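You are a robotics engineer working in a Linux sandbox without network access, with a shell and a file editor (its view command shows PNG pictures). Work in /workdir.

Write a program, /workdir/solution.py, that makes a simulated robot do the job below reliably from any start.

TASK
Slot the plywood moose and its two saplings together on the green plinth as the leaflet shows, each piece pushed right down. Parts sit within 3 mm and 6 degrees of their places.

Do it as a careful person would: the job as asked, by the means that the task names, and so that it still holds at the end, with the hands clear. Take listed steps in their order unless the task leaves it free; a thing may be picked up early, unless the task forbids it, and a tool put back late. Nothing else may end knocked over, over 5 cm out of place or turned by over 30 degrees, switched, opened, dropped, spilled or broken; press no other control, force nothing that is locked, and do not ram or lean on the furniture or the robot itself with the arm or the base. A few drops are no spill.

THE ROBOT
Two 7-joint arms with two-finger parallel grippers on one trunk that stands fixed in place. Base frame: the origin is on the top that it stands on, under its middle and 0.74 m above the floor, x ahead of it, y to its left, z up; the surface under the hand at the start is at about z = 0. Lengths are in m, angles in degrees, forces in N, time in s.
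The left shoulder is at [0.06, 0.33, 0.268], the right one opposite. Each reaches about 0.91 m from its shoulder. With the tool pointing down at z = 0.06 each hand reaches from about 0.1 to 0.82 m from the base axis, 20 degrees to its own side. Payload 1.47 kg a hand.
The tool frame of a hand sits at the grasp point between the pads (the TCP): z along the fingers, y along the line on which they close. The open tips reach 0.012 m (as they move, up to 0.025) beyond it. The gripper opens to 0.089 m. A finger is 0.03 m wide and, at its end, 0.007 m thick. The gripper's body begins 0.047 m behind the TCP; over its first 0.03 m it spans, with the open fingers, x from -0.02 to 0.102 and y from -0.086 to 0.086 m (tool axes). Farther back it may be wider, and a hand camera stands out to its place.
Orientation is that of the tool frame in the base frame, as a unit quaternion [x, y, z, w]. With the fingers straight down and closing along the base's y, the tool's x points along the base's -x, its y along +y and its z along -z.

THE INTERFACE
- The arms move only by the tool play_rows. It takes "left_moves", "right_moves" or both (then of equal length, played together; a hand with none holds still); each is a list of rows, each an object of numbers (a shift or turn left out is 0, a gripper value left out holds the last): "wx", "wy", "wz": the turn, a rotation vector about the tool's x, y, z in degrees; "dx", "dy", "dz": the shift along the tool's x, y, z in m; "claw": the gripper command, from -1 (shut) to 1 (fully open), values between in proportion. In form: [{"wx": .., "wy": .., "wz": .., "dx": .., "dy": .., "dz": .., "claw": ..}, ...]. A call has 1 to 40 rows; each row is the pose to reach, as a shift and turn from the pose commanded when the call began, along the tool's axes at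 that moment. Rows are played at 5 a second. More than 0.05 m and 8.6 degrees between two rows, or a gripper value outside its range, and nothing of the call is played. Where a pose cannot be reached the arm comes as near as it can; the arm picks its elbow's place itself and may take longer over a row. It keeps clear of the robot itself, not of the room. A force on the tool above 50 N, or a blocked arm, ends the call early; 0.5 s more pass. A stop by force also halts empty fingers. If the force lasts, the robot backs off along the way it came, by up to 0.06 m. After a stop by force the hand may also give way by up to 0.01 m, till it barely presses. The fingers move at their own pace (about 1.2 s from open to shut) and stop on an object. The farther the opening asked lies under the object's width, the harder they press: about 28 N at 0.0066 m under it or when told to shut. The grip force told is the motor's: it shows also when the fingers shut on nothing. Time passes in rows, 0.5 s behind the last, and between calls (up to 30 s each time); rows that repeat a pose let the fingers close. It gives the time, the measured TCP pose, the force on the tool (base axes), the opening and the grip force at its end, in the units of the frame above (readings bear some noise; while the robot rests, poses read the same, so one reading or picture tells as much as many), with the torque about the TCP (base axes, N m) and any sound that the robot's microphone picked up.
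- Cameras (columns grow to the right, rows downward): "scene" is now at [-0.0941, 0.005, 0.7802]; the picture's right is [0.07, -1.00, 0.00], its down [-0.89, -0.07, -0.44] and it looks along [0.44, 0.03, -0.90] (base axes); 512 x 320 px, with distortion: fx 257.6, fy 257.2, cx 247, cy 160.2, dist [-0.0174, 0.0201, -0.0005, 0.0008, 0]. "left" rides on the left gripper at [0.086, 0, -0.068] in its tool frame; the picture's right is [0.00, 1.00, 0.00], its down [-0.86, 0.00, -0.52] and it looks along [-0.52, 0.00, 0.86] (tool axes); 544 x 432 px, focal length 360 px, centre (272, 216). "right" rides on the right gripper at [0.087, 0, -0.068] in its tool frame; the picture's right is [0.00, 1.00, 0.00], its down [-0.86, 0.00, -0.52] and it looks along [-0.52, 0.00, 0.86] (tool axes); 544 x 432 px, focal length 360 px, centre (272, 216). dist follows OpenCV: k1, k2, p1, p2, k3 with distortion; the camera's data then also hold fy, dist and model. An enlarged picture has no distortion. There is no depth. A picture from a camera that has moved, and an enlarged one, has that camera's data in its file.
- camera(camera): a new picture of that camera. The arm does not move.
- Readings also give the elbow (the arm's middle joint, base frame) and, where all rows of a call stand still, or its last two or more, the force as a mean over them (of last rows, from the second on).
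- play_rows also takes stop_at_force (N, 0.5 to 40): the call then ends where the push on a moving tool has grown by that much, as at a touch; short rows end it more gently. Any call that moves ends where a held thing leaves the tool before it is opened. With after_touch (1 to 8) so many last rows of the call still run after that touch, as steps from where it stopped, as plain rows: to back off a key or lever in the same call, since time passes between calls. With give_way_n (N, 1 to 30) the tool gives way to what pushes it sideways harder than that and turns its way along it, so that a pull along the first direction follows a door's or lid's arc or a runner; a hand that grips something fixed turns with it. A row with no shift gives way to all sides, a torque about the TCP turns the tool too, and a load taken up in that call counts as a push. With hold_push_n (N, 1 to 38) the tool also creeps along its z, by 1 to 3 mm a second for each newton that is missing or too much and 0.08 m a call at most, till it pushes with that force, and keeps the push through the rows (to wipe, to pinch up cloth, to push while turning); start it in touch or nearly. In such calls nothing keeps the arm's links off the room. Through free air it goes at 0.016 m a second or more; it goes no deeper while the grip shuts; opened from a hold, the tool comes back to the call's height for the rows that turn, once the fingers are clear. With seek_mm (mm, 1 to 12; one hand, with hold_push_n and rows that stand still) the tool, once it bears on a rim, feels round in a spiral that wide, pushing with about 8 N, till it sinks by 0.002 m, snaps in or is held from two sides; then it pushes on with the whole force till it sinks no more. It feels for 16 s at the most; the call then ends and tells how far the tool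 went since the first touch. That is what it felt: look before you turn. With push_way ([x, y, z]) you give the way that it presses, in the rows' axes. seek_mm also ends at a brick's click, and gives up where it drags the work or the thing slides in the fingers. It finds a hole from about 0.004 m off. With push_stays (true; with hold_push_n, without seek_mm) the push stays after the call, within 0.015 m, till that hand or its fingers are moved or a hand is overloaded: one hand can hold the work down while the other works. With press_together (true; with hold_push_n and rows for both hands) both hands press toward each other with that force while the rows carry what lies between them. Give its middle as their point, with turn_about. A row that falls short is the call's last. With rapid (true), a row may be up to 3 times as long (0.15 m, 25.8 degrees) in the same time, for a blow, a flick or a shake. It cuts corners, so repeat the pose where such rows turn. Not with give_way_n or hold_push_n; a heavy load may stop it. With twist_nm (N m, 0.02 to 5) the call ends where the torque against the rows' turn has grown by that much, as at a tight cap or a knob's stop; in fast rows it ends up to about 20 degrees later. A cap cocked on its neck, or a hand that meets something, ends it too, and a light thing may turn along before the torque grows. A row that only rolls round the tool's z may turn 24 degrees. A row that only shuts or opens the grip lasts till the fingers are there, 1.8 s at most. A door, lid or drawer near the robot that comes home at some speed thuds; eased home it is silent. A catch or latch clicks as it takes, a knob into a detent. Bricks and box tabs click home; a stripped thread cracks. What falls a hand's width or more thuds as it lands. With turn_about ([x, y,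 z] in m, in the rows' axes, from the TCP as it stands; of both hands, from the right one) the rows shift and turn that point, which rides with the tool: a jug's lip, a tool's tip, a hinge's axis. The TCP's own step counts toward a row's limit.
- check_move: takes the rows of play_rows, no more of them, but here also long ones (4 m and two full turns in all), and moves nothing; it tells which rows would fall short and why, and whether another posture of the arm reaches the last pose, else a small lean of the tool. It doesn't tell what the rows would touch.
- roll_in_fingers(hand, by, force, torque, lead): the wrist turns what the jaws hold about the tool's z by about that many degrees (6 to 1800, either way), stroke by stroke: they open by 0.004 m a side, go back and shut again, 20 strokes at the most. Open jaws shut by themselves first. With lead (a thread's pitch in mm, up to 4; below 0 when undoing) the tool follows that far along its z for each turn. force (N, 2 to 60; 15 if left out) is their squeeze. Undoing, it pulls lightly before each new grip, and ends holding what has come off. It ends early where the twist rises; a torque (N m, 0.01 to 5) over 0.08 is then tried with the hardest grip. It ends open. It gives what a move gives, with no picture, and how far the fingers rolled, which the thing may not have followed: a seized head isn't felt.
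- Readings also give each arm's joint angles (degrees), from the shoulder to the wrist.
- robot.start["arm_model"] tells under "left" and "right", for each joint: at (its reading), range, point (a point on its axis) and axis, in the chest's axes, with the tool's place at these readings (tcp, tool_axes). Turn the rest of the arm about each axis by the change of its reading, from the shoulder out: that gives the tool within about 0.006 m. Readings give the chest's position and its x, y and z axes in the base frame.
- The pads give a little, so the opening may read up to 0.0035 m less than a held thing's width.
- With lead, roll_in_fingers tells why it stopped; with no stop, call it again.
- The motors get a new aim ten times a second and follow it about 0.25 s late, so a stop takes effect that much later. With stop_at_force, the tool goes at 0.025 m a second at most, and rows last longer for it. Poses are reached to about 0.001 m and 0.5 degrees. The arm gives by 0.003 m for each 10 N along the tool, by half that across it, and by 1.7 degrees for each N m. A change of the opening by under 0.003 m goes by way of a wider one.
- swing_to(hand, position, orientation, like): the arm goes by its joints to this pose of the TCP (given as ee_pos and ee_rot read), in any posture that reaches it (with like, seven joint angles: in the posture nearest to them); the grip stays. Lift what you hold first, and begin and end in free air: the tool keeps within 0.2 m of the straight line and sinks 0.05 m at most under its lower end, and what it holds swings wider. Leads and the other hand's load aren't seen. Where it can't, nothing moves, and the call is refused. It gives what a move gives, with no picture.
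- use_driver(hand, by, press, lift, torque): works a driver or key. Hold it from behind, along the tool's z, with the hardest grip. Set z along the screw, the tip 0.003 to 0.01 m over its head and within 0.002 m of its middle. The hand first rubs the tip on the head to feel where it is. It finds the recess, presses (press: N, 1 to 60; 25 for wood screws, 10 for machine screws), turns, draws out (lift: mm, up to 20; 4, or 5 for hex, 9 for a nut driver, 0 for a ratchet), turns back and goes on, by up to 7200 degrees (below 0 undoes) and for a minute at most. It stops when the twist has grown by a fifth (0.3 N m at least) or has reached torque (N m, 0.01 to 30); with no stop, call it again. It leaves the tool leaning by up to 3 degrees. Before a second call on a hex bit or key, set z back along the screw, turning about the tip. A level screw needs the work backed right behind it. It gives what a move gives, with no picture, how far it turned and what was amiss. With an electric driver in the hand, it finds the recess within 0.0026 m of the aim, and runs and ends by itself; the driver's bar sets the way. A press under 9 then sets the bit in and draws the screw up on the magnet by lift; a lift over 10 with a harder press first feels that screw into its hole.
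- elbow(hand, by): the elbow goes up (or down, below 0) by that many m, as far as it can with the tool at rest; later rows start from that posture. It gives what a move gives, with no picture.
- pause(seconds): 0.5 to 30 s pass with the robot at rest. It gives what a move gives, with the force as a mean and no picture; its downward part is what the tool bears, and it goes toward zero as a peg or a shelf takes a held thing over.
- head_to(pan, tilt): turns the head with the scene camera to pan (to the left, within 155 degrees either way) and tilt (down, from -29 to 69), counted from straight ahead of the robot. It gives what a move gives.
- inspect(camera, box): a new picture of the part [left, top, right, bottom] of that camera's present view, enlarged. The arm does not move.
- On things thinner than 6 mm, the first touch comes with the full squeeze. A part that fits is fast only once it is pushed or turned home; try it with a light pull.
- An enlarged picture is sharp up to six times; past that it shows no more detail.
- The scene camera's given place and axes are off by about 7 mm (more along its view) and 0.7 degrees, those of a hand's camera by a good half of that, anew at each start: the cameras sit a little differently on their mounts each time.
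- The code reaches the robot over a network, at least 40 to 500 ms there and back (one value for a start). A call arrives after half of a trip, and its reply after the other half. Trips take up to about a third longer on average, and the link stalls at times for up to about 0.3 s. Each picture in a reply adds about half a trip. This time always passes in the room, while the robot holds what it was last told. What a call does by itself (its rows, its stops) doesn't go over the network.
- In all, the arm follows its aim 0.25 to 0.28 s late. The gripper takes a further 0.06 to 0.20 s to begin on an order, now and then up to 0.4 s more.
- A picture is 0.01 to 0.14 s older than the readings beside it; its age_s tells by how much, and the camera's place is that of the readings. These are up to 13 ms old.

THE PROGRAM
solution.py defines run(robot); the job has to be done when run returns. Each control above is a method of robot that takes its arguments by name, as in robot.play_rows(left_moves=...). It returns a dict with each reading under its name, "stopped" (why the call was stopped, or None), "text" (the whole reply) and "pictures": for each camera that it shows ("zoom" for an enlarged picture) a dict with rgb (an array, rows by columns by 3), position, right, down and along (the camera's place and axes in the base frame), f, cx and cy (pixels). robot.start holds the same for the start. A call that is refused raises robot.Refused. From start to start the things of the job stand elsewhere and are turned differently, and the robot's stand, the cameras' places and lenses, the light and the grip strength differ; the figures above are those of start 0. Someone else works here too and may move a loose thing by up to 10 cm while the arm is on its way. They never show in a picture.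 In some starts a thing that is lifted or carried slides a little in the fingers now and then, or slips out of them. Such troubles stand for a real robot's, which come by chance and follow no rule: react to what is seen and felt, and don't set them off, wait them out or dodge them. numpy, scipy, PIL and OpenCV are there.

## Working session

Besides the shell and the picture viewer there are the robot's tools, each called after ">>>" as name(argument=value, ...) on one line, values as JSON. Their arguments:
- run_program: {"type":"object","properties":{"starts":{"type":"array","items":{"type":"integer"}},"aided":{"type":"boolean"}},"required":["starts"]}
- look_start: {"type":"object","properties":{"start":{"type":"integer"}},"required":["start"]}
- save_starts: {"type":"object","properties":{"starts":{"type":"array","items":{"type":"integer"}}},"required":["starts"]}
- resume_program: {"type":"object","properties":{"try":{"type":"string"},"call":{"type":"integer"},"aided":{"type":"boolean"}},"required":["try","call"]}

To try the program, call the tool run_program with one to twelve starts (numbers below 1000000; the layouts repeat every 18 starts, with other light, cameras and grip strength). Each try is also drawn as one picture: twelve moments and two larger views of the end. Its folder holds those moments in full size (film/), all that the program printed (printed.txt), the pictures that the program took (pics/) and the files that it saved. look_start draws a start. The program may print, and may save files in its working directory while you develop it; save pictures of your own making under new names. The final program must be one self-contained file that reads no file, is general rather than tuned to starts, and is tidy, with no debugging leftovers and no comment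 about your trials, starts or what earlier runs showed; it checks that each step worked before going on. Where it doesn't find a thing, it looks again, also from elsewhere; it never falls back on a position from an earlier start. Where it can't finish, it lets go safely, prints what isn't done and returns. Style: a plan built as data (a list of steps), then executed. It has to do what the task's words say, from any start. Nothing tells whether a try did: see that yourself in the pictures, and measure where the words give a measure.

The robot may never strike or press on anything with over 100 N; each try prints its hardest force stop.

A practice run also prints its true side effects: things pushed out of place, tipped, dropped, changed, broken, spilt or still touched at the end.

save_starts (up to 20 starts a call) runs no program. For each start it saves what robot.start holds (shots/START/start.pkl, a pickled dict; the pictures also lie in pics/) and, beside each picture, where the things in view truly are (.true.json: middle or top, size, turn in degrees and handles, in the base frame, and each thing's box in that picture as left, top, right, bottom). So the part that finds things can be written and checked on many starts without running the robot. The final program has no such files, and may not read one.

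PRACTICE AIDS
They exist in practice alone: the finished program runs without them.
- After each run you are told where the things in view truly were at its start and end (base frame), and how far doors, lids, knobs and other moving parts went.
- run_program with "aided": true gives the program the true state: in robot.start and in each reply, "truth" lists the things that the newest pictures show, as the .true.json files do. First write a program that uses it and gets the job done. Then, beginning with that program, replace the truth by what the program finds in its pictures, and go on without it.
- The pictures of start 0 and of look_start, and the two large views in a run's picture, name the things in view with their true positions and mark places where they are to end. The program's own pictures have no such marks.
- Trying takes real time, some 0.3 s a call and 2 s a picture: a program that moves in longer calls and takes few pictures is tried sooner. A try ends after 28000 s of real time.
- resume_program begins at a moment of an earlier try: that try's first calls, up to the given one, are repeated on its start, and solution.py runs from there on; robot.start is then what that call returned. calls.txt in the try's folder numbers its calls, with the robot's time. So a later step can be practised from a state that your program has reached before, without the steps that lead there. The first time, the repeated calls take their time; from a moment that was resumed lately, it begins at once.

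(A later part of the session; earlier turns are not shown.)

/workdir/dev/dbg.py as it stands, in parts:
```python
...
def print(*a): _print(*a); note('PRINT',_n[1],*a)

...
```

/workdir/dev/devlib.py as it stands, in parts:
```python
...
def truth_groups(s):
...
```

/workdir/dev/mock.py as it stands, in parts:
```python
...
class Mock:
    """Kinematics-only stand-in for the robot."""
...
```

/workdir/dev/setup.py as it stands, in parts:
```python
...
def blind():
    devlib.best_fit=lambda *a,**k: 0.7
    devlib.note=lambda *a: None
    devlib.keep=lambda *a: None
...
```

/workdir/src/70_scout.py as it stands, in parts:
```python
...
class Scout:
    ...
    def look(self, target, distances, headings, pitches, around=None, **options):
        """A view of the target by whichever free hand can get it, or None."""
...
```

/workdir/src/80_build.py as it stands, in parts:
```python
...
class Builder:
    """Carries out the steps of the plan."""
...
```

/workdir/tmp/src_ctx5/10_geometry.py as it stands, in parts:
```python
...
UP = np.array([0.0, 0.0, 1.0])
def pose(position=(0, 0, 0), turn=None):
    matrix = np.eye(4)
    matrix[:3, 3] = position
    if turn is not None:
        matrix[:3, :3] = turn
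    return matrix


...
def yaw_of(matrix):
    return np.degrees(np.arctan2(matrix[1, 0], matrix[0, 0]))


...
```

View /workdir/tmp/a.png

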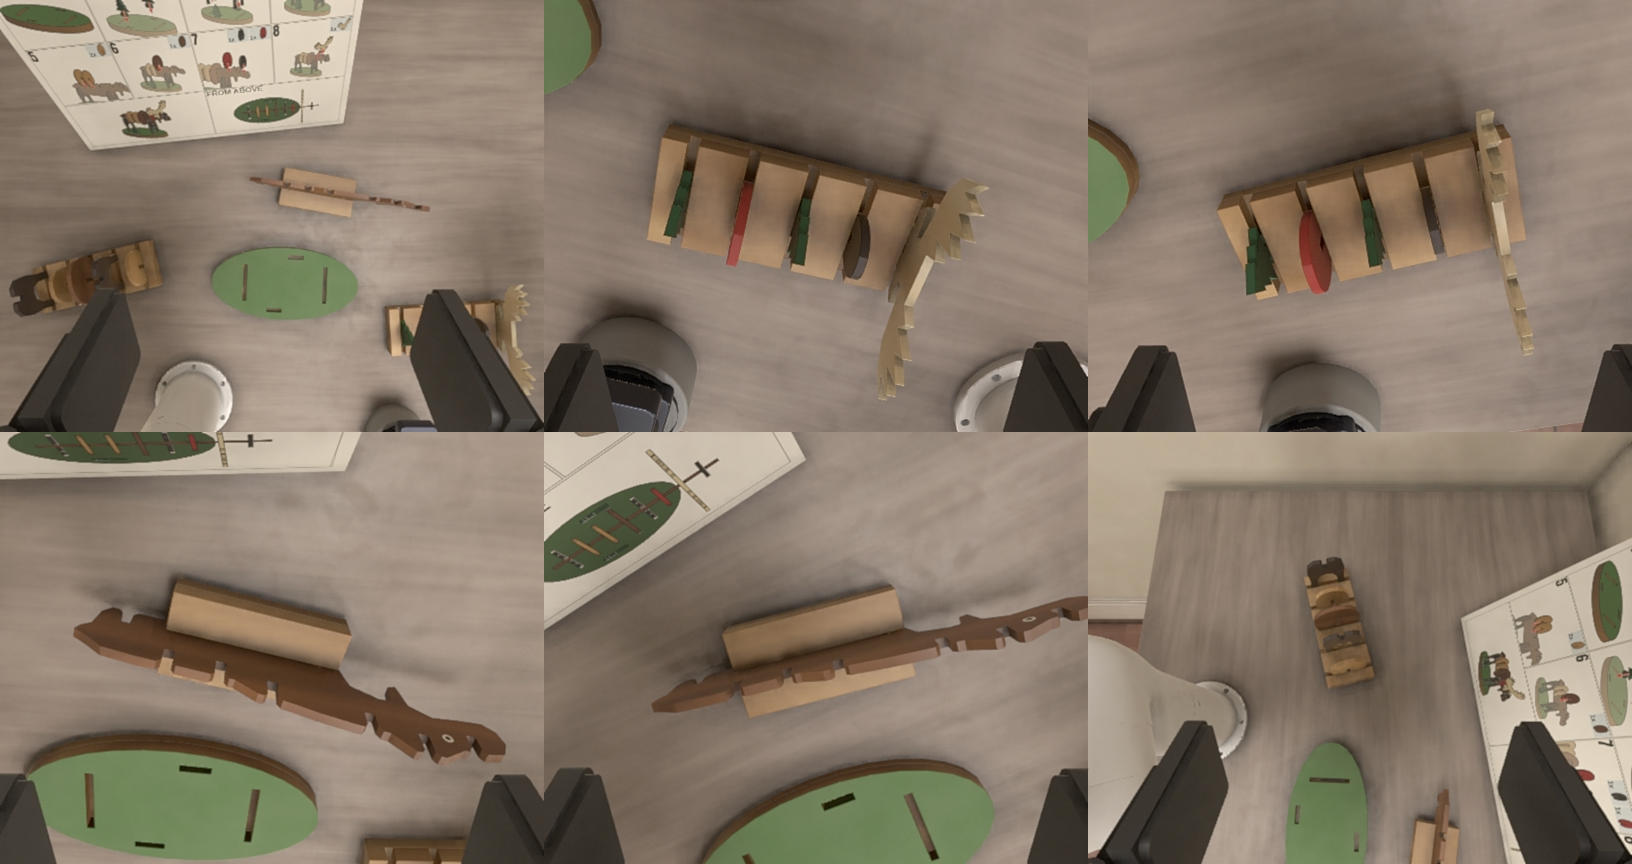

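```bash
cd /workdir; for f in runs/01[5-9]_*/log.txt runs/02[03]_*/log.txt; do echo -n "$(basename $(dirname $f)): "; sed -n '1,/^FETCH\|^FIND/p' $f | grep -E 'identify|fit (holder|rack) 1 v \[[0-9]+, ' | sed -E "s/.*fit (.).* v \[[^]]*\] ([0-9.]+).*/\1\2/; s/.*identify \[\]/NONE/; s/.*identify/ /; s/\('[a-z ]*', //g; s/[][)]//g" | tr '\n' ' ' | sed 's/  */ /g'; echo; done
cat > tmp/t6.py <<'E'
import sys; sys.path.insert(0,'/workdir/dev')
from setup import *
import devlib
blind()
for s in range(18):
    m=Mock(s); b=Builder(m); m.rig=b.rig; G=truth_groups(s); b.plinth.pose=G['plinth'][0].pose; b.scene.append(b.plinth); out=[]
    for k in ('rackL','rackR','holder'):
        st=G[k][0]
        out.append(k+f'({st.pose[0,3]:.2f},{st.pose[1,3]:.2f}) '+''.join('x' if b.scout.look(st.pose[:3,3]+0.04*UP,(0.34,0.4),yaw_of(st.pose)+a+np.array([90,-90]),(60,75)) else '-' for a in (15,-15,35,-35,55,-55)))
    print(s,out)
E
OMP_NUM_THREADS=1 python3 tmp/t6.py
```

```text
015_start0: 
016_start1: 
016_start2: 
016_start4: 
016_start5: 
017_start1: r0.51 0.76, 0.6, 0.64, 0.69, 0.67 h0.35 0.76 r0.38 0.55, 0.52, 0.75, 0.76, 0.61 
017_start2: r0.47 0.65, 0.42, 0.65, 0.77, 0.67 h0.00 h0.00 h0.00 h0.27 0.73 0.71, 0.58, 0.67, 0.81, 0.65 
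017_start4: r0.44 0.66, 0.41, 0.59, 0.76, 0.67 r0.39 0.52, 0.5, 0.66, 0.61, 0.63 h0.41 0.8 
017_start5: r0.46 0.6, 0.44, 0.63, 0.62, 0.63 h0.00 h0.00 h0.00 h0.25 0.31 r0.34 0.58, 0.49, 0.8, 0.62, 0.58 
018_start6: r0.50 0.72, 0.48, 0.58, 0.79, 0.65 h0.48 0.67 r0.35 0.58, 0.48, 0.74, 0.79, 0.64 
018_start7: r0.39 0.66, 0.39, 0.58, 0.62, 0.65 h0.39 0.79 0.68, 0.66, 0.81, 0.76, 0.66 
018_start8: r0.48 0.66, 0.38, 0.61, 0.81, 0.69 h0.35 0.65 r0.36 0.41, 0.49, 0.7, 0.54, 0.61 
018_start9: r0.43 0.64, 0.41, 0.52, 0.72, 0.66 h0.39 0.76 r0.37 0.48, 0.5, 0.67, 0.62, 0.59 
019_start10: h0.26 0.61 r0.39 0.53, 0.53, 0.79, 0.72, 0.65 r0.46 0.58, 0.4, 0.64, 0.67, 0.63 
019_start15: r0.44 0.7, 0.38, 0.63, 0.7, 0.7 h0.30 NONE h0.35 0.74 r0.42 0.48, 0.55, 0.68, 0.67, 0.66 
019_start17: r0.49 0.68, 0.39, 0.64, 0.67, 0.68 h0.44 0.76 r0.41 0.57, 0.52, 0.72, 0.75, 0.67 
019_start3: r0.48 0.67, 0.49, 0.61, 0.74, 0.69 h0.36 NONE h0.22 NONE h0.26 NONE h0.37 NONE h0.00 h0.19 NONE h0.33 NONE h0.19 NONE h0.21 NONE h0.25 0.73 r0.40 0.55, 0.52, 0.72, 0.77, 0.59 
020_start1006: r0.44 0.63, 0.51, 0.54, 0.8, 0.65 h0.25 NONE h0.00 h0.21 NONE h0.32 0.62 r0.43 0.58, 0.49, 0.65, 0.85, 0.66 
020_start2023: r0.38 0.64, 0.48, 0.45, 0.53, 0.54 h0.00 h0.00 h0.00 h0.41 0.78 0.68, 0.65, 0.75, 0.77, 0.61 
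020_start3040: r0.43 0.64, 0.49, 0.54, 0.83, 0.64 h0.24 0.25 r0.45 0.57, 0.55, 0.76, 0.81, 0.7 
020_start4057: r0.44 0.72, 0.5, 0.5, 0.57, 0.59 h0.16 NONE h0.20 NONE h0.00 h0.37 0.77 0.66, 0.7, 0.77, 0.76, 0.63 
020_start5074: r0.44 0.7, 0.48, 0.59, 0.75, 0.65 r0.40 0.56, 0.48, 0.83, 0.76, 0.7 h0.20 NONE h0.00 h0.00 h0.34 0.72 
020_start6091: r0.40 0.64, 0.45, 0.53, 0.59, 0.62 h0.00 h0.16 NONE h0.00 h0.36 0.77 0.72, 0.64, 0.84, 0.78, 0.59 
023_start7200: r0.49 0.62, 0.44, 0.61, 0.66, 0.69 h0.17 NONE h0.15 NONE h0.00 h0.25 0.7 r0.33 0.41, 0.43, 0.7, 0.57, 0.56 
023_start7301: r0.42 0.66, 0.38, 0.62, 0.75, 0.64 h0.22 NONE h0.22 NONE h0.00 h0.23 0.67 
023_start7402: r0.44 0.7, 0.5, 0.59, 0.78, 0.61 r0.39 0.51, 0.56, 0.7, 0.56, 0.63 h0.39 0.8 
023_start7503: r0.42 0.56, 0.35, 0.58, 0.78, 0.57 h0.33 NONE h0.27 0.71 r0.44 0.51, 0.53, 0.68, 0.8, 0.56 
023_start7604: r0.46 0.66, 0.43, 0.62, 0.72, 0.61 h0.25 NONE h0.15 NONE h0.00 h0.26 NONE h0.17 NONE h0.17 NONE h0.25 0.29 r0.30 0.43, 0.43, 0.69, 0.55, 0.55 
023_start7705: r0.47 0.68, 0.42, 0.64, 0.67, 0.69 h0.34 0.69 r0.33 0.46, 0.44, 0.71, 0.65, 0.54 
0 ['rackL(0.26,0.29) xxxxxx', 'rackR(0.34,-0.23) xxxxxx', 'holder(0.39,0.06) xxxxxx']
1 ['rackL(0.22,0.35) xxxxxx', 'rackR(0.39,-0.18) xxxxxx', 'holder(0.41,0.19) xxxxxx']
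2 ['rackL(0.25,0.47) -x-x-x', 'rackR(0.33,-0.12) xxxxxx', 'holder(0.38,0.24) xxxxxx']
3 ['rackL(0.21,0.26) xxxxxx', 'rackR(0.31,-0.29) xxxxxx', 'holder(0.42,-0.08) xxxxxx']
4 ['rackL(0.30,0.12) xxxxxx', 'rackR(0.33,-0.39) xxxxxx', 'holder(0.35,-0.11) xxxxxx']
5 ['rackL(0.22,0.29) xxxxxx', 'rackR(0.27,-0.32) xxxxxx', 'holder(0.42,0.00) xxxxxx']
6 ['rackL(0.23,0.33) xxxxxx', 'rackR(0.25,-0.17) xxxxxx', 'holder(0.43,0.09) xxxxxx']
7 ['rackL(0.20,0.54) -x-x-x', 'rackR(0.38,0.01) xxxxxx', 'holder(0.40,0.29) xxxxxx']
8 ['rackL(0.33,0.26) xxxxxx', 'rackR(0.27,-0.29) xxxxxx', 'holder(0.42,0.09) xxxxxx']
9 ['rackL(0.32,0.11) xxxxxx', 'rackR(0.36,-0.37) xxxxxx', 'holder(0.45,-0.01) xxxxxx']
10 ['rackL(0.40,0.26) xxxxxx', 'rackR(0.29,-0.31) xxxxxx', 'holder(0.43,0.01) xxxxxx']
11 ['rackL(0.26,0.48) --x-xx', 'rackR(0.18,-0.08) xxxxxx', 'holder(0.40,0.13) xxxxxx']
12 ['rackL(0.30,0.34) xxxxxx', 'rackR(0.27,-0.21) xxxxxx', 'holder(0.42,0.11) xxxxxx']
13 ['rackL(0.22,0.22) xxxxxx', 'rackR(0.32,-0.34) xxxxxx', 'holder(0.44,-0.06) xxxxxx']
14 ['rackL(0.34,0.34) xxxxxx', 'rackR(0.40,-0.25) xxxxxx', 'holder(0.42,0.11) xxxxxx']
15 ['rackL(0.28,0.23) xxxxxx', 'rackR(0.32,-0.33) xxxxxx', 'holder(0.37,-0.01) xxxxxx']
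16 ['rackL(0.32,0.20) xxxxxx', 'rackR(0.36,-0.33) xxxxxx', 'holder(0.42,-0.03) xxxxxx']
17 ['rackL(0.28,0.24) xxxxxx', 'rackR(0.38,-0.31) xxxxxx', 'holder(0.40,-0.01) xxxxxx']
```

```bash
cd /workdir; ls; wc -l src/*.py; cat src/00_head.py src/10_geometry.py src/20_kit.py
```

```text
dev
pics
runs
shots
solution.py
src
start0
tmp
    14 src/00_head.py
   153 src/10_geometry.py
    51 src/20_kit.py
   198 src/30_vision.py
   111 src/35_search.py
    95 src/40_hunt.py
   208 src/50_arm.py
   118 src/55_room.py
   147 src/60_rig.py
   225 src/70_scout.py
   106 src/75_grips.py
   507 src/80_build.py
  1933 total
"""Slots the plywood moose and its two saplings together on the green plinth."""

from collections import namedtuple
from contextlib import suppress
from functools import cache
from itertools import chain, islice, product

import cv2
import numpy as np
from numpy.linalg import inv, norm
from scipy.optimize import linear_sum_assignment
from scipy.spatial import cKDTree
from scipy.spatial.transform import Rotation

# ---------------------------------------------------------------- geometry

MM = 0.001
UP = np.array([0.0, 0.0, 1.0])


def pose(position=(0, 0, 0), turn=None):
    matrix = np.eye(4)
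    matrix[:3, 3] = position
    if turn is not None:
        matrix[:3, :3] = turn
    return matrix


def turn(axis, degrees):
    return Rotation.from_euler(axis, degrees, degrees=True).as_matrix()


def upright(x, y, z, yaw):
    return pose((x, y, z), turn("z", yaw))


def nudge(step):
    """The pose of a small step: a shift in metres, then a rotation vector in radians."""
    return pose(step[:3], Rotation.from_rotvec(step[3:]).as_matrix())


def step_between(first, second):
    """The step that leads from one pose to another, in the axes of the first."""
    change = inv(first) @ second
    return np.r_[change[:3, 3], Rotation.from_matrix(change[:3, :3]).as_rotvec()]


def gap_between(first, second):
    """How far two poses are apart: metres and degrees."""
    step = step_between(first, second)
    return norm(step[:3]), np.degrees(norm(step[3:]))


def moved(matrix, points):
    return np.asarray(points) @ matrix[:3, :3].T + matrix[:3, 3]


def shifted(matrix, shift):
    return pose(matrix[:3, 3] + shift, matrix[:3, :3])


def yaw_of(matrix):
    return np.degrees(np.arctan2(matrix[1, 0], matrix[0, 0]))


def unit(vectors):
    return vectors / np.maximum(norm(vectors, axis=-1, keepdims=True), 1e-12)


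class Shape:
    """A prism: closed loops in an x-z plane (mm; the outline, then holes), thick along y, then laid in place."""

    def __init__(self, loops, thickness, colour=None, spacing=1.5, laid=np.eye(4)):
        self.half, self.colour, self.unlaid = thickness * MM / 2, colour, inv(laid)
        self.loops = [self._wound(np.array(loop, float) * MM, hole=k > 0) for k, loop in enumerate(loops)]
        self.starts = np.vstack(self.loops)
        self.ends = np.vstack([np.roll(loop, -1, axis=0) for loop in self.loops])
        self.low, self.high = self.starts.min(axis=0), self.starts.max(axis=0)
        self.corners = moved(laid, [(x, y, z) for x, z in self.loops[0] for y in (-self.half, self.half)])
        samples = np.array([sample for loop in self.loops for sample in self._edges(loop, spacing * MM)])
        points, self.tangents, self.face_a, self.face_b = samples.transpose(1, 0, 2) @ laid[:3, :3].T
        self.points = points + laid[:3, 3] + 0.003 * MM * (self.face_a + self.face_b)
        bend = np.sum(self.face_a * self.face_b, axis=1)
        self.sharp, square = bend < 0.7, np.abs(bend) < 0.01
        rim, faces = self.points[square][::2], np.array([self.face_a[square][::2], self.face_b[square][::2]])
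        self.skin, self.skin_normals = np.vstack(rim - 2.5 * MM * faces[::-1]), np.vstack(faces)
        self.rim = np.vstack([np.linspace(start, end, int(norm(end - start) / (2.5 * MM)) + 1, endpoint=False)
                              for start, end in zip(self.starts, self.ends)])
        self.walls, self.inner = self._surface(4 * MM)
        across = np.array([0, self.half, 0])
        self.cloud = moved(laid, np.vstack([self.walls, self.inner + across, self.inner - across]))
        self.middle = self.inner.mean(axis=0)

    @staticmethod
    def _wound(loop, hole):
        after = np.roll(loop, -1, axis=0)
        clockwise = np.sum(loop[:, 0] * after[:, 1] - loop[:, 1] * after[:, 0]) < 0
        return loop if clockwise == hole else loop[::-1]

    def _edges(self, loop, spacing):
        """Points on the prism's edges, each with its tangent and the normals of its two faces."""
        def spread(length):
            count = max(1, round(length / spacing))
            return (np.arange(count) + 0.5) / count * length

        starts = np.insert(loop, 1, 0.0, axis=1)
        sides = np.roll(starts, -1, axis=0) - starts
        across = np.array([0.0, 1.0, 0.0])
        normals = np.cross(across, unit(sides))
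        for k, (start, side) in enumerate(zip(starts, sides)):
            for face in (across, -across):
                for distance in spread(norm(side)):
                    yield start + unit(side) * distance + face * self.half, unit(side), normals[k], face
            for distance in spread(2 * self.half):
                yield start + across * (distance - self.half), across, normals[k], normals[k - 1]

    def _surface(self, spacing):
        """Points all over the prism's walls, and all over its middle plane."""
        outline = (self.loops[0] / MM).astype(np.float32)
        grid = product(*(np.arange(low + spacing / 2, high, spacing) for low, high in zip(self.low, self.high)))
        levels = np.linspace(-self.half, self.half, int(2 * self.half / spacing) + 2)
        return (np.array([(x, y, z) for x, z in self.rim for y in levels]),
                np.array([(x, 0, z) for x, z in grid if cv2.pointPolygonTest(outline, (x / MM, z / MM), False) > 0]))

    def spaced(self, count):
        """So many points that are spread evenly over the edges."""
        chosen, gaps = [], norm(self.points, axis=1)
        for _ in range(count):
            chosen.append(self.points[gaps.argmax()])
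            gaps = np.minimum(gaps if len(chosen) > 1 else np.inf, norm(self.points - chosen[-1], axis=1))
        return np.array(chosen)

    def hides(self, eye, points):
        """Whether the sight line to each point passes through the prism (all in the shape's axes)."""
        eye = moved(self.unlaid, eye)
        rays = moved(self.unlaid, points) - eye
        rays[np.abs(rays) < 1e-9] = 1e-9
        low = np.array([self.low[0], -self.half, self.low[1]]) + 0.05 * MM
        high = np.array([self.high[0], self.half, self.high[1]]) - 0.05 * MM
        first, second = (low - eye) / rays, (high - eye) / rays
        enter = np.maximum(np.minimum(first, second).max(axis=1), 0)
        leave = np.minimum(np.maximum(first, second).min(axis=1), 1 - 0.5 * MM / norm(rays, axis=1))
        hidden = enter < leave
        if hidden.any():
            ray = rays[hidden][:, None, ::2]
            side, start = self.ends - self.starts, self.starts - eye[::2]
            cross = ray[..., 0] * side[:, 1] - ray[..., 1] * side[:, 0]
            cross[np.abs(cross) < 1e-15] = 1e-15
            on_ray = (start[:, 0] * side[:, 1] - start[:, 1] * side[:, 0]) / cross
            on_side = (start[:, 0] * ray[..., 1] - start[:, 1] * ray[..., 0]) / cross
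            beyond = (on_side >= 0) & (on_side < 1) & (on_ray > enter[hidden, None])
            begins_inside = beyond.sum(axis=1) % 2 == 1
            hidden[hidden] = begins_inside | (beyond & (on_ray < leave[hidden, None])).any(axis=1)
        return hidden


def rectangle(x, z, width, height):
    return [(x + dx * width / 2, z + dz * height / 2) for dx, dz in ((-1, -1), (1, -1), (1, 1), (-1, 1))]


def ellipse(half_width, half_height, corners):
    angles = np.linspace(0, 2 * np.pi, corners, endpoint=False)
    return np.c_[half_width * np.cos(angles), half_height * np.sin(angles)]


def mirrored(right_half):
    return list(right_half) + [(-x, z) for x, z in reversed(right_half) if x != 0]
# ---------------------------------------------------------------- the kit (outlines in mm)

PLY, SLOT = 6.0, 6.6
GREEN, DARK_GREEN, RED, BLACK = (89, 106, 69), (44, 59, 39), (127, 42, 36), (45, 36, 30)
BROWN, TAN, CREAM, BEECH = (88, 56, 39), (150, 106, 66), (170, 143, 113), (125, 93, 65)


def notch(x, mouth, floor):
    """The corners of a slot with a lead-in, from its left lip to its right."""
    throat = mouth + 3.5 * np.sign(floor - mouth)
    side = [(SLOT / 2 + 2.5, mouth), (SLOT / 2, throat), (SLOT / 2, floor)]
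    return [(x - dx, z) for dx, z in side] + [(x + dx, z) for dx, z in reversed(side)]


def oval(width, height, slot_depth, colour):
    side = np.array([(0.547, 0), (0.78, 0.107), (0.928, 0.248), (0.997, 0.419), (0.975, 0.595), (0.864, 0.76),
                     (0.678, 0.887), (0.402, 0.972), (0, 1)]) * (width / 2, height)
    return Shape([mirrored(notch(0, 0, slot_depth)[3:] + side.tolist())], PLY, colour)


def comb(length, width, slots, laid=np.eye(4)):
    cuts = [(x + dx, z) for x in slots for dx, z in ((-3.6, 26), (-3.6, 12), (3.6, 12), (3.6, 26))]
    outline = [(-length / 2, 0), (-length / 2, 26)] + cuts + [(length / 2, 26), (length / 2, 0)]
    return Shape([outline], width, BEECH, spacing=3, laid=laid)


PIECES = {
    "sapling": Shape([mirrored([(10, 0), (12, 2), (12, 12), (5, 13), (5, 18), (21, 18), (10.5, 32), (16, 32),
                                (7, 45), (11, 45), (0, 63)])], PLY, DARK_GREEN),
    "leg": Shape([mirrored([(0, 60), (9, 57), (15, 45), (17, 17), (15, 2), (17, 0), (27, 0), (29, 2), (29, 17),
                            (27, 40), (29, 72), (26, 93), (16, 104)] + notch(0, 104, 86)[:2:-1])], PLY, BLACK),
    "body": Shape([[(-89, 38), (-70, 52), (-50, 54), *notch(-32, 54, 38), *notch(0, 54.5, 38), (9.5, 55.5),
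                    (23, 64.5), *notch(32, 65.3, 48), (60, 70), *notch(92, 73.7, 58), (101.5, 74), (114.5, 86),
                    *notch(124, 86, 68), (133, 86), (148, 75), *notch(158, 74, 58), (176, 70), (182, 58), (180, 46),
                    (172, 40), (156, 42), (136, 46), (122, 38), (118, 17), (112, 20), (109.5, 37), (102, 38),
                    (84, 30), (78, 8), (75, 0), *notch(64, 0, 16)[::-1], *notch(-64, 0, 16)[::-1], (-75, 0),
                    (-80, 8), (-82, 26), (-87, 32)]], PLY, BROWN),
    "belly rib": oval(54, 68, 34, TAN),
    "shoulder rib": oval(72, 86, 50, BROWN),
    "scarf": oval(46, 62, 28, RED),
    "muzzle": oval(36, 52, 20, BLACK),
    "antlers": Shape([mirrored(notch(0, 0, 16)[3:] + [
        (15, 0), (16, 14), (33.5, 17), (38, 25), (17, 28), (17, 34), (58, 42), (72, 54), (78, 76), (68, 64),
        (66, 84), (57, 68), (52, 88), (45, 68), (37, 82), (33, 58), (24, 66), (19, 52)])], PLY, CREAM),
}
PLINTH = Shape([[*ellipse(118, 58, 32)], rectangle(64, 0, SLOT, 58.6), rectangle(-64, 0, SLOT, 58.6),
                rectangle(16, 43, 24.6, SLOT), rectangle(-16, -43, 24.6, SLOT)], 22, GREEN,
               laid=pose((0, 0, 11 * MM), turn("x", -90)))
RACK_SLOTS = (-76, -38, 0, 38, 76)
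RACK = comb(190, 74, RACK_SLOTS)
BODY_HOLDER = comb(60, 116, [0], laid=upright(0, 0, 0, 90))
```

```bash
cd /workdir; cat src/30_vision.py src/35_search.py
```

```text
# ---------------------------------------------------------------- fitting shapes to pictures

SHADOW_HEIGHT = 4 * MM


class Lens:
    """A hand camera: the correction to its stated place and axes, and its colour cast, found by calibration."""

    def __init__(self):
        self.correction, self.cast = np.eye(4), np.zeros(3)


class View:
    """One picture, with the camera that took it and the things that may stand in its way."""

    def __init__(self, picture, eye, lens, blockers=()):
        left, _, right = np.linalg.svd(np.c_[picture["right"], picture["down"], picture["along"]])
        self.stated = pose(eye, left @ right)
        self.lens, self.blockers = lens, list(blockers)
        self.focal = picture["f"]
        self.centre = np.array([picture["cx"], picture["cy"]]) - 0.5
        self.rgb = picture["rgb"].astype(np.float32)
        self.tones = cv2.GaussianBlur(self.rgb, (0, 0), 0.7)
        self.size = np.array(self.rgb.shape[1::-1])

    @property
    def camera(self):
        return self.stated @ self.lens.correction

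    def project(self, points):
        """Pixels and depths of points."""
        local = moved(inv(self.camera), points)
        depth = np.maximum(local[..., 2], 1e-3)
        return self.centre + self.focal * local[..., :2] / depth[..., None], depth

    def contains(self, pixels, margin=2):
        return np.all((pixels > margin) & (pixels < self.size - 1 - margin), axis=-1)

    def sees(self, points, scene):
        pixels, depth = self.project(points)
        seen = self.contains(pixels) & (depth > 0.02)
        for part in list(scene) + self.blockers:
            back = inv(part.pose)
            seen[seen] = ~part.shape.hides(moved(back, self.camera[:3, 3]), moved(back, points[seen]))
        return seen


class Part:
    """A shape at a pose, and the part that it stands in."""

    def __init__(self, name, shape, place=None):
        self.name, self.shape, self.pose, self.support = name, shape, place, None

    @property
    def corners(self):
        return moved(self.pose, self.shape.corners)

    @property
    def cloud(self):
        return moved(self.pose, self.shape.cloud)

    @property
    def middle(self):
        return moved(self.pose, self.shape.middle)

    @property
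    def is_loose(self):
        return self.name in PIECES and self.support is None


def hidden_share(eye, points, parts):
    """The share of the points that the parts hide from an eye."""
    hidden = [part.shape.hides(moved(inv(part.pose), eye), moved(inv(part.pose), points)) for part in parts]
    return float(np.any(hidden, axis=0).mean())


def sample(image, pixels):
    """The image's values at any array of pixel positions."""
    flat = pixels.reshape(-1, 2).astype(np.float32)
    grid = np.pad(flat, ((0, -len(flat) % 512 + 512), (0, 0))).reshape(-1, 512, 2)
    values = cv2.remap(image, grid, None, cv2.INTER_LINEAR, borderMode=cv2.BORDER_REPLICATE)
    return values.reshape(grid.shape[0] * 512, -1)[:len(flat)].reshape(*pixels.shape[:-1], -1)


def visible_edges(view, parts, scene):
    """Points and tangents of the parts' outlines and sharp edges that the view should show."""
    points, tangents = [], []
    for part in parts:
        shape = part.shape
        sight = unit(moved(inv(part.pose), view.camera[:3, 3]) - shape.points)
        first, second = np.sum(sight * shape.face_a, axis=1), np.sum(sight * shape.face_b, axis=1)
        outline = first * second < 0
        crease = shape.sharp & (first > 0) & (second > 0)
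        keep = (outline | crease) & (np.abs(np.sum(sight * shape.tangents, axis=1)) < 0.97)
        points.append(moved(part.pose, shape.points[keep]))
        tangents.append(shape.tangents[keep] @ part.pose[:3, :3].T)
    points, tangents = np.vstack(points), np.vstack(tangents)
    seen = points[:, 2] > SHADOW_HEIGHT
    seen[seen] = view.sees(points[seen], list(parts) + [other for other in scene if other not in parts])
    return points[seen], tangents[seen]


def edge_profiles(view, points, tangents, reach):
    """Each point's pixel and edge normal, and along that normal the colour change and contrast."""
    pixels, _ = view.project(points)
    along = unit(view.project(points + tangents * 0.1 * MM)[0] - pixels)
    normals = along[:, ::-1] * (1, -1)
    across = np.arange(-reach - 1, reach + 2)[None, :, None, None] * normals[:, None, None]
    aside = np.array([-2.0, -1.0, 0.0, 1.0, 2.0])[None, None, :, None] * along[:, None, None]
    tones = sample(view.tones, pixels[:, None, None] + across + aside).mean(axis=2)
    change = norm(tones[:, 2:] - tones[:, :-2], axis=-1)
    return pixels, normals, change, change / (tones[:, 1:-1].mean(axis=-1) + 25)


def pixels_per_metre(view, points):
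    return view.focal / np.median(view.project(points)[1])


def match_edges(view, points, tangents, reach):
    """For each point: the normal, the signed pixels to the edge found within reach (m), its weight."""
    span = int(np.clip(np.ceil(reach * pixels_per_metre(view, points)), 2, 40)) + 1
    _, normals, change, contrast = edge_profiles(view, points, tangents, span)
    before, here, after, contrast = change[:, :-2], change[:, 1:-1], change[:, 2:], contrast[:, 1:-1]
    offsets = np.arange(-span + 1, span)
    weights = ((here >= before) & (here > after) & (contrast > 0.03)) * contrast / (contrast + 0.15)
    best = (weights * np.exp(-(offsets / span) ** 2)).argmax(axis=1)
    before, here, after, weights = (table[np.arange(len(points)), best] for table in (before, here, after, weights))
    fraction = 0.5 * (after - before) / np.maximum(2 * here - before - after, 1e-6)
    return normals, offsets[best] + np.clip(fraction, -0.5, 0.5), weights


def pixel_slopes(view, points, normals, frame):
    """How fast each point's pixel moves along its normal as the points step in the given frame."""
    camera = view.camera
    x, y, z = moved(inv(camera), points).T
    pull = np.c_[normals[:, 0], normals[:, 1], -(normals[:, 0] * x + normals[:, 1] * y) / z]
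    pull = (view.focal * pull / z[:, None]) @ camera[:3, :3].T @ frame[:3, :3]
    return np.c_[pull, np.cross(moved(inv(frame), points), pull)]


def carry(parts, old, new):
    """Moves parts along with a frame that goes from old to new."""
    change = new @ inv(old)
    for part in parts:
        part.pose = change @ part.pose


def spread(shift, degrees):
    """Standard deviations of a pose, from millimetres and degrees along and about x, y, z."""
    return np.maximum(np.r_[np.broadcast_to(shift, 3) * MM, np.radians(np.broadcast_to(degrees, 3))], 1e-6)


def fit(parts, views, scene, doubt, reaches=(2.0, 1.0, 0.5, 0.3), expected=None, lenses=()):
    """Moves parts as one, in the axes of the first, until their edges lie on those in the views.

    doubt tells how far they may be from the expected pose. Lenses given are calibrated too.
    """
    lead = parts[0]
    expected = lead.pose.copy() if expected is None else expected
    stiffness = np.concatenate([doubt] + [spread(4, 0.6)] * len(lenses)) ** -2.0
    for reach in reaches:
        edges = [visible_edges(view, parts, scene) for view in views]
        began = lead.pose.copy()
        for _ in range(3):
            strain = [step_between(expected, lead.pose)]
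            strain += [step_between(np.eye(4), lens.correction) for lens in lenses]
            normal, pull = np.diag(stiffness), -stiffness * np.concatenate(strain)
            change = lead.pose @ inv(began)
            for view, (points, tangents) in zip(views, edges):
                if len(points) < 5:
                    continue
                points, tangents = moved(change, points), tangents @ change[:3, :3].T
                normals, offsets, weights = match_edges(view, points, tangents, reach * MM)
                slopes = np.zeros((len(points), len(stiffness)))
                slopes[:, :6] = pixel_slopes(view, points, normals, lead.pose)
                if view.lens in lenses:
                    first = 6 + 6 * lenses.index(view.lens)
                    slopes[:, first:first + 6] = -pixel_slopes(view, points, normals, view.camera)
                scale = max(0.4, 0.35 * reach * MM * pixels_per_metre(view, points))
                weights = weights / (1 + (offsets / scale) ** 2) ** 2 / (2 * scale) ** 2
                normal += slopes.T @ (slopes * weights[:, None])
                pull += slopes.T @ (weights * offsets)
            step = np.linalg.solve(normal, pull)
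            carry(parts, lead.pose, lead.pose @ nudge(step[:6]))
            for lens, lens_step in zip(lenses, step[6:].reshape(-1, 6)):
                lens.correction = lens.correction @ nudge(lens_step)


def agreement(parts, views, scene, slack=0.5 * MM):
    """The share of the parts' visible edges that the views show in their places."""
    hits = []
    for view in views:
        points, tangents = visible_edges(view, parts, scene)
        if len(points) >= 5:
            _, offsets, weights = match_edges(view, points, tangents, slack)
            hits.append((weights > 0.2) & (np.abs(offsets) < max(0.8, slack * pixels_per_metre(view, points))))
    hits = np.concatenate(hits) if hits else []
    return float(np.mean(hits)) if len(hits) >= 20 else 0.0
# ---------------------------------------------------------------- recognising shapes

TABLE = np.array([(0.0, -0.7), (0.6, 0.8)])
FINE = (3, 2, 1, 0.5, 0.3)


def tint(colours):
    """Colours as logarithms: red over green, blue over green, and brightness."""
    red, green, blue = np.moveaxis(np.log(np.asarray(colours, np.float32) + 8), -1, 0)
    return np.stack([red - green, blue - green, (red + green + blue) / 3], axis=-1)


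def tint_match(tints, wanted):
    slack = np.array([0.1 + 0.25 * abs(wanted[0] - 0.2), 0.12, 0.6])
    return 1 / (1 + np.sum(((tints - wanted) / slack) ** 2, axis=-1) ** 2 / 4)


def colour_match(view, colours, paint):
    """From 0 to 1: how well colours in a view fit a paint."""
    return tint_match(tint(colours) - view.lens.cast, tint(paint))


def skin_colours(view, part, scene):
    """The colours that the view shows where the part's surface should be."""
    shape = part.shape
    facing = np.sum(unit(moved(inv(part.pose), view.camera[:3, 3]) - shape.skin) * shape.skin_normals, axis=1)
    points = moved(part.pose, shape.skin[facing > 0.35])
    points = points[view.sees(points, [part] + [other for other in scene if other is not part])]
    return sample(view.tones, view.project(points)[0]) if len(points) else np.zeros((0, 3))


def likeness(parts, views, scene):
    """From 0 to 1: how well the views show the parts in their places; very good edges make up for glare on the paint."""
    scene = list(parts) + [other for other in scene if other not in parts]
    matches = np.concatenate([colour_match(view, skin_colours(view, part, scene), part.shape.colour)
                              for view in views for part in parts])
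    edges = agreement(parts, views, scene)
    return edges * max(float(np.mean(matches)), edges ** 4) if len(matches) >= 10 else 0.0


def edge_field(colours, softness):
    """The edges in an image as complex numbers: their strength (0 to 1), turned by twice their normal's angle."""
    levels = np.log(colours + 25)
    edges = np.sum((cv2.Sobel(levels, cv2.CV_32F, 1, 0) + 1j * cv2.Sobel(levels, cv2.CV_32F, 0, 1)) ** 2, axis=-1)
    return edges / (np.abs(edges) + softness ** 2)


def level_map(view, height, area, cell, paint):
    """A level plane as the view shows it, on a grid: edge strength by doubled direction, and colour match."""
    x, y = np.meshgrid(*(np.arange(low, high, cell / 2) for low, high in area.T))
    pixels, depth = view.project(np.dstack([x, y, np.full_like(x, height)]))
    blurred = cv2.GaussianBlur(view.rgb, (0, 0), max(0.5, 0.3 * cell * view.focal / np.median(depth)))
    colours = cv2.remap(blurred, pixels.astype(np.float32), None, cv2.INTER_LINEAR)
    edges = edge_field(colours, 0.5)
    layers = np.dstack([edges.real, edges.imag, colour_match(view, colours, paint)])
    return cv2.GaussianBlur((layers * view.contains(pixels, 4)[..., None]).astype(np.float32), (0, 0), 1.3)[::2, ::2]


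def search(view, shape, area, posture=np.eye(4), cell=3 * MM, sweep=180, count=4):
    """Likely poses of a shape that rests on the table in a posture, by the edges and colour of its top face."""
    points, skin = moved(posture, shape.points), moved(posture, shape.skin)
    tangents, height = shape.tangents @ posture[:3, :3].T, points[:, 2].max()
    top = (points[:, 2] > height - 0.1 * MM) & (np.abs(tangents[:, 2]) < 0.1)
    points, tangents, skin = (a @ (1, 1j, 0) for a in (points[top], tangents[top], skin[skin[:, 2] > height - 0.1 * MM]))
    radius = int(np.abs(points).max() / cell) + 2
    grid = np.stack(np.meshgrid(*np.linspace(*area, 40).T, height), axis=-1).reshape(-1, 3)
    shown = grid[view.sees(grid, []), :2]
    if not len(shown):
        return []
    area = np.array([shown.min(axis=0), shown.max(axis=0)]) + np.array([[-1], [1]]) * (radius + 5) * cell
    layers = level_map(view, height, area, cell, shape.colour)
    yaws = np.linspace(0, sweep, int(np.radians(sweep) * radius / 1.6) + 1, endpoint=False)
    scores = []
    for spin in np.exp(1j * np.radians(yaws)):
        stamp = np.zeros((2 * radius + 1, 2 * radius + 1, 3), np.float32)
        normals = -(tangents * spin) ** 2
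        for layer, (spots, values) in enumerate(((points, normals.real), (points, normals.imag), (skin, 0.4))):
            cells = np.rint(spots * spin / cell + radius * (1 + 1j))
            np.add.at(stamp, (cells.imag.astype(int), cells.real.astype(int), layer), values / len(spots))
        scores.append(cv2.matchTemplate(layers, stamp, cv2.TM_CCORR))
    scores, poses = np.array(scores), []
    for _ in range(count):
        k, row, column = np.unravel_index(scores.argmax(), scores.shape)
        poses.append(upright(*(area[0] + cell * (radius + np.array([column, row]))), 0, yaws[k]) @ posture)
        scores[:, max(row - 6, 0):row + 7, max(column - 6, 0):column + 7] = -1
    return poses


def best_fit(parts, starts, views, scene, doubt, reaches=FINE, floor=0.25):
    """Fits parts from several starting poses of the first, keeps the best and gives its likeness.

    Where none is above the floor, the parts stay where they were.
    """
    lead, trials = parts[0], [(floor, parts[0].pose)]
    for start in starts:
        carry(parts, lead.pose, start)
        fit(parts, views, scene, doubt, reaches)
        trials.append((likeness(parts, views, scene), lead.pose))
    score, best = max(trials, key=lambda trial: trial[0])
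    carry(parts, lead.pose, best)
    return score if score > floor else 0.0


def track(parts, start, views, scene, doubt):
    """Fits parts that should be near a pose, and from all around it if that fit is not good; gives the likeness."""
    score = best_fit(parts, [start], views, scene, doubt)
    if score > (0.65 if len(parts) == 1 else 0.42):
        return score
    steps = np.diag(doubt)[doubt > spread(2, 2)]
    starts = [start @ nudge(factor * step) for step in steps for factor in (1.2, -1.2, 2.5, -2.5)]
    return best_fit(parts, starts, views, scene, doubt, floor=max(score, 0.22) + 0.07) or score
```

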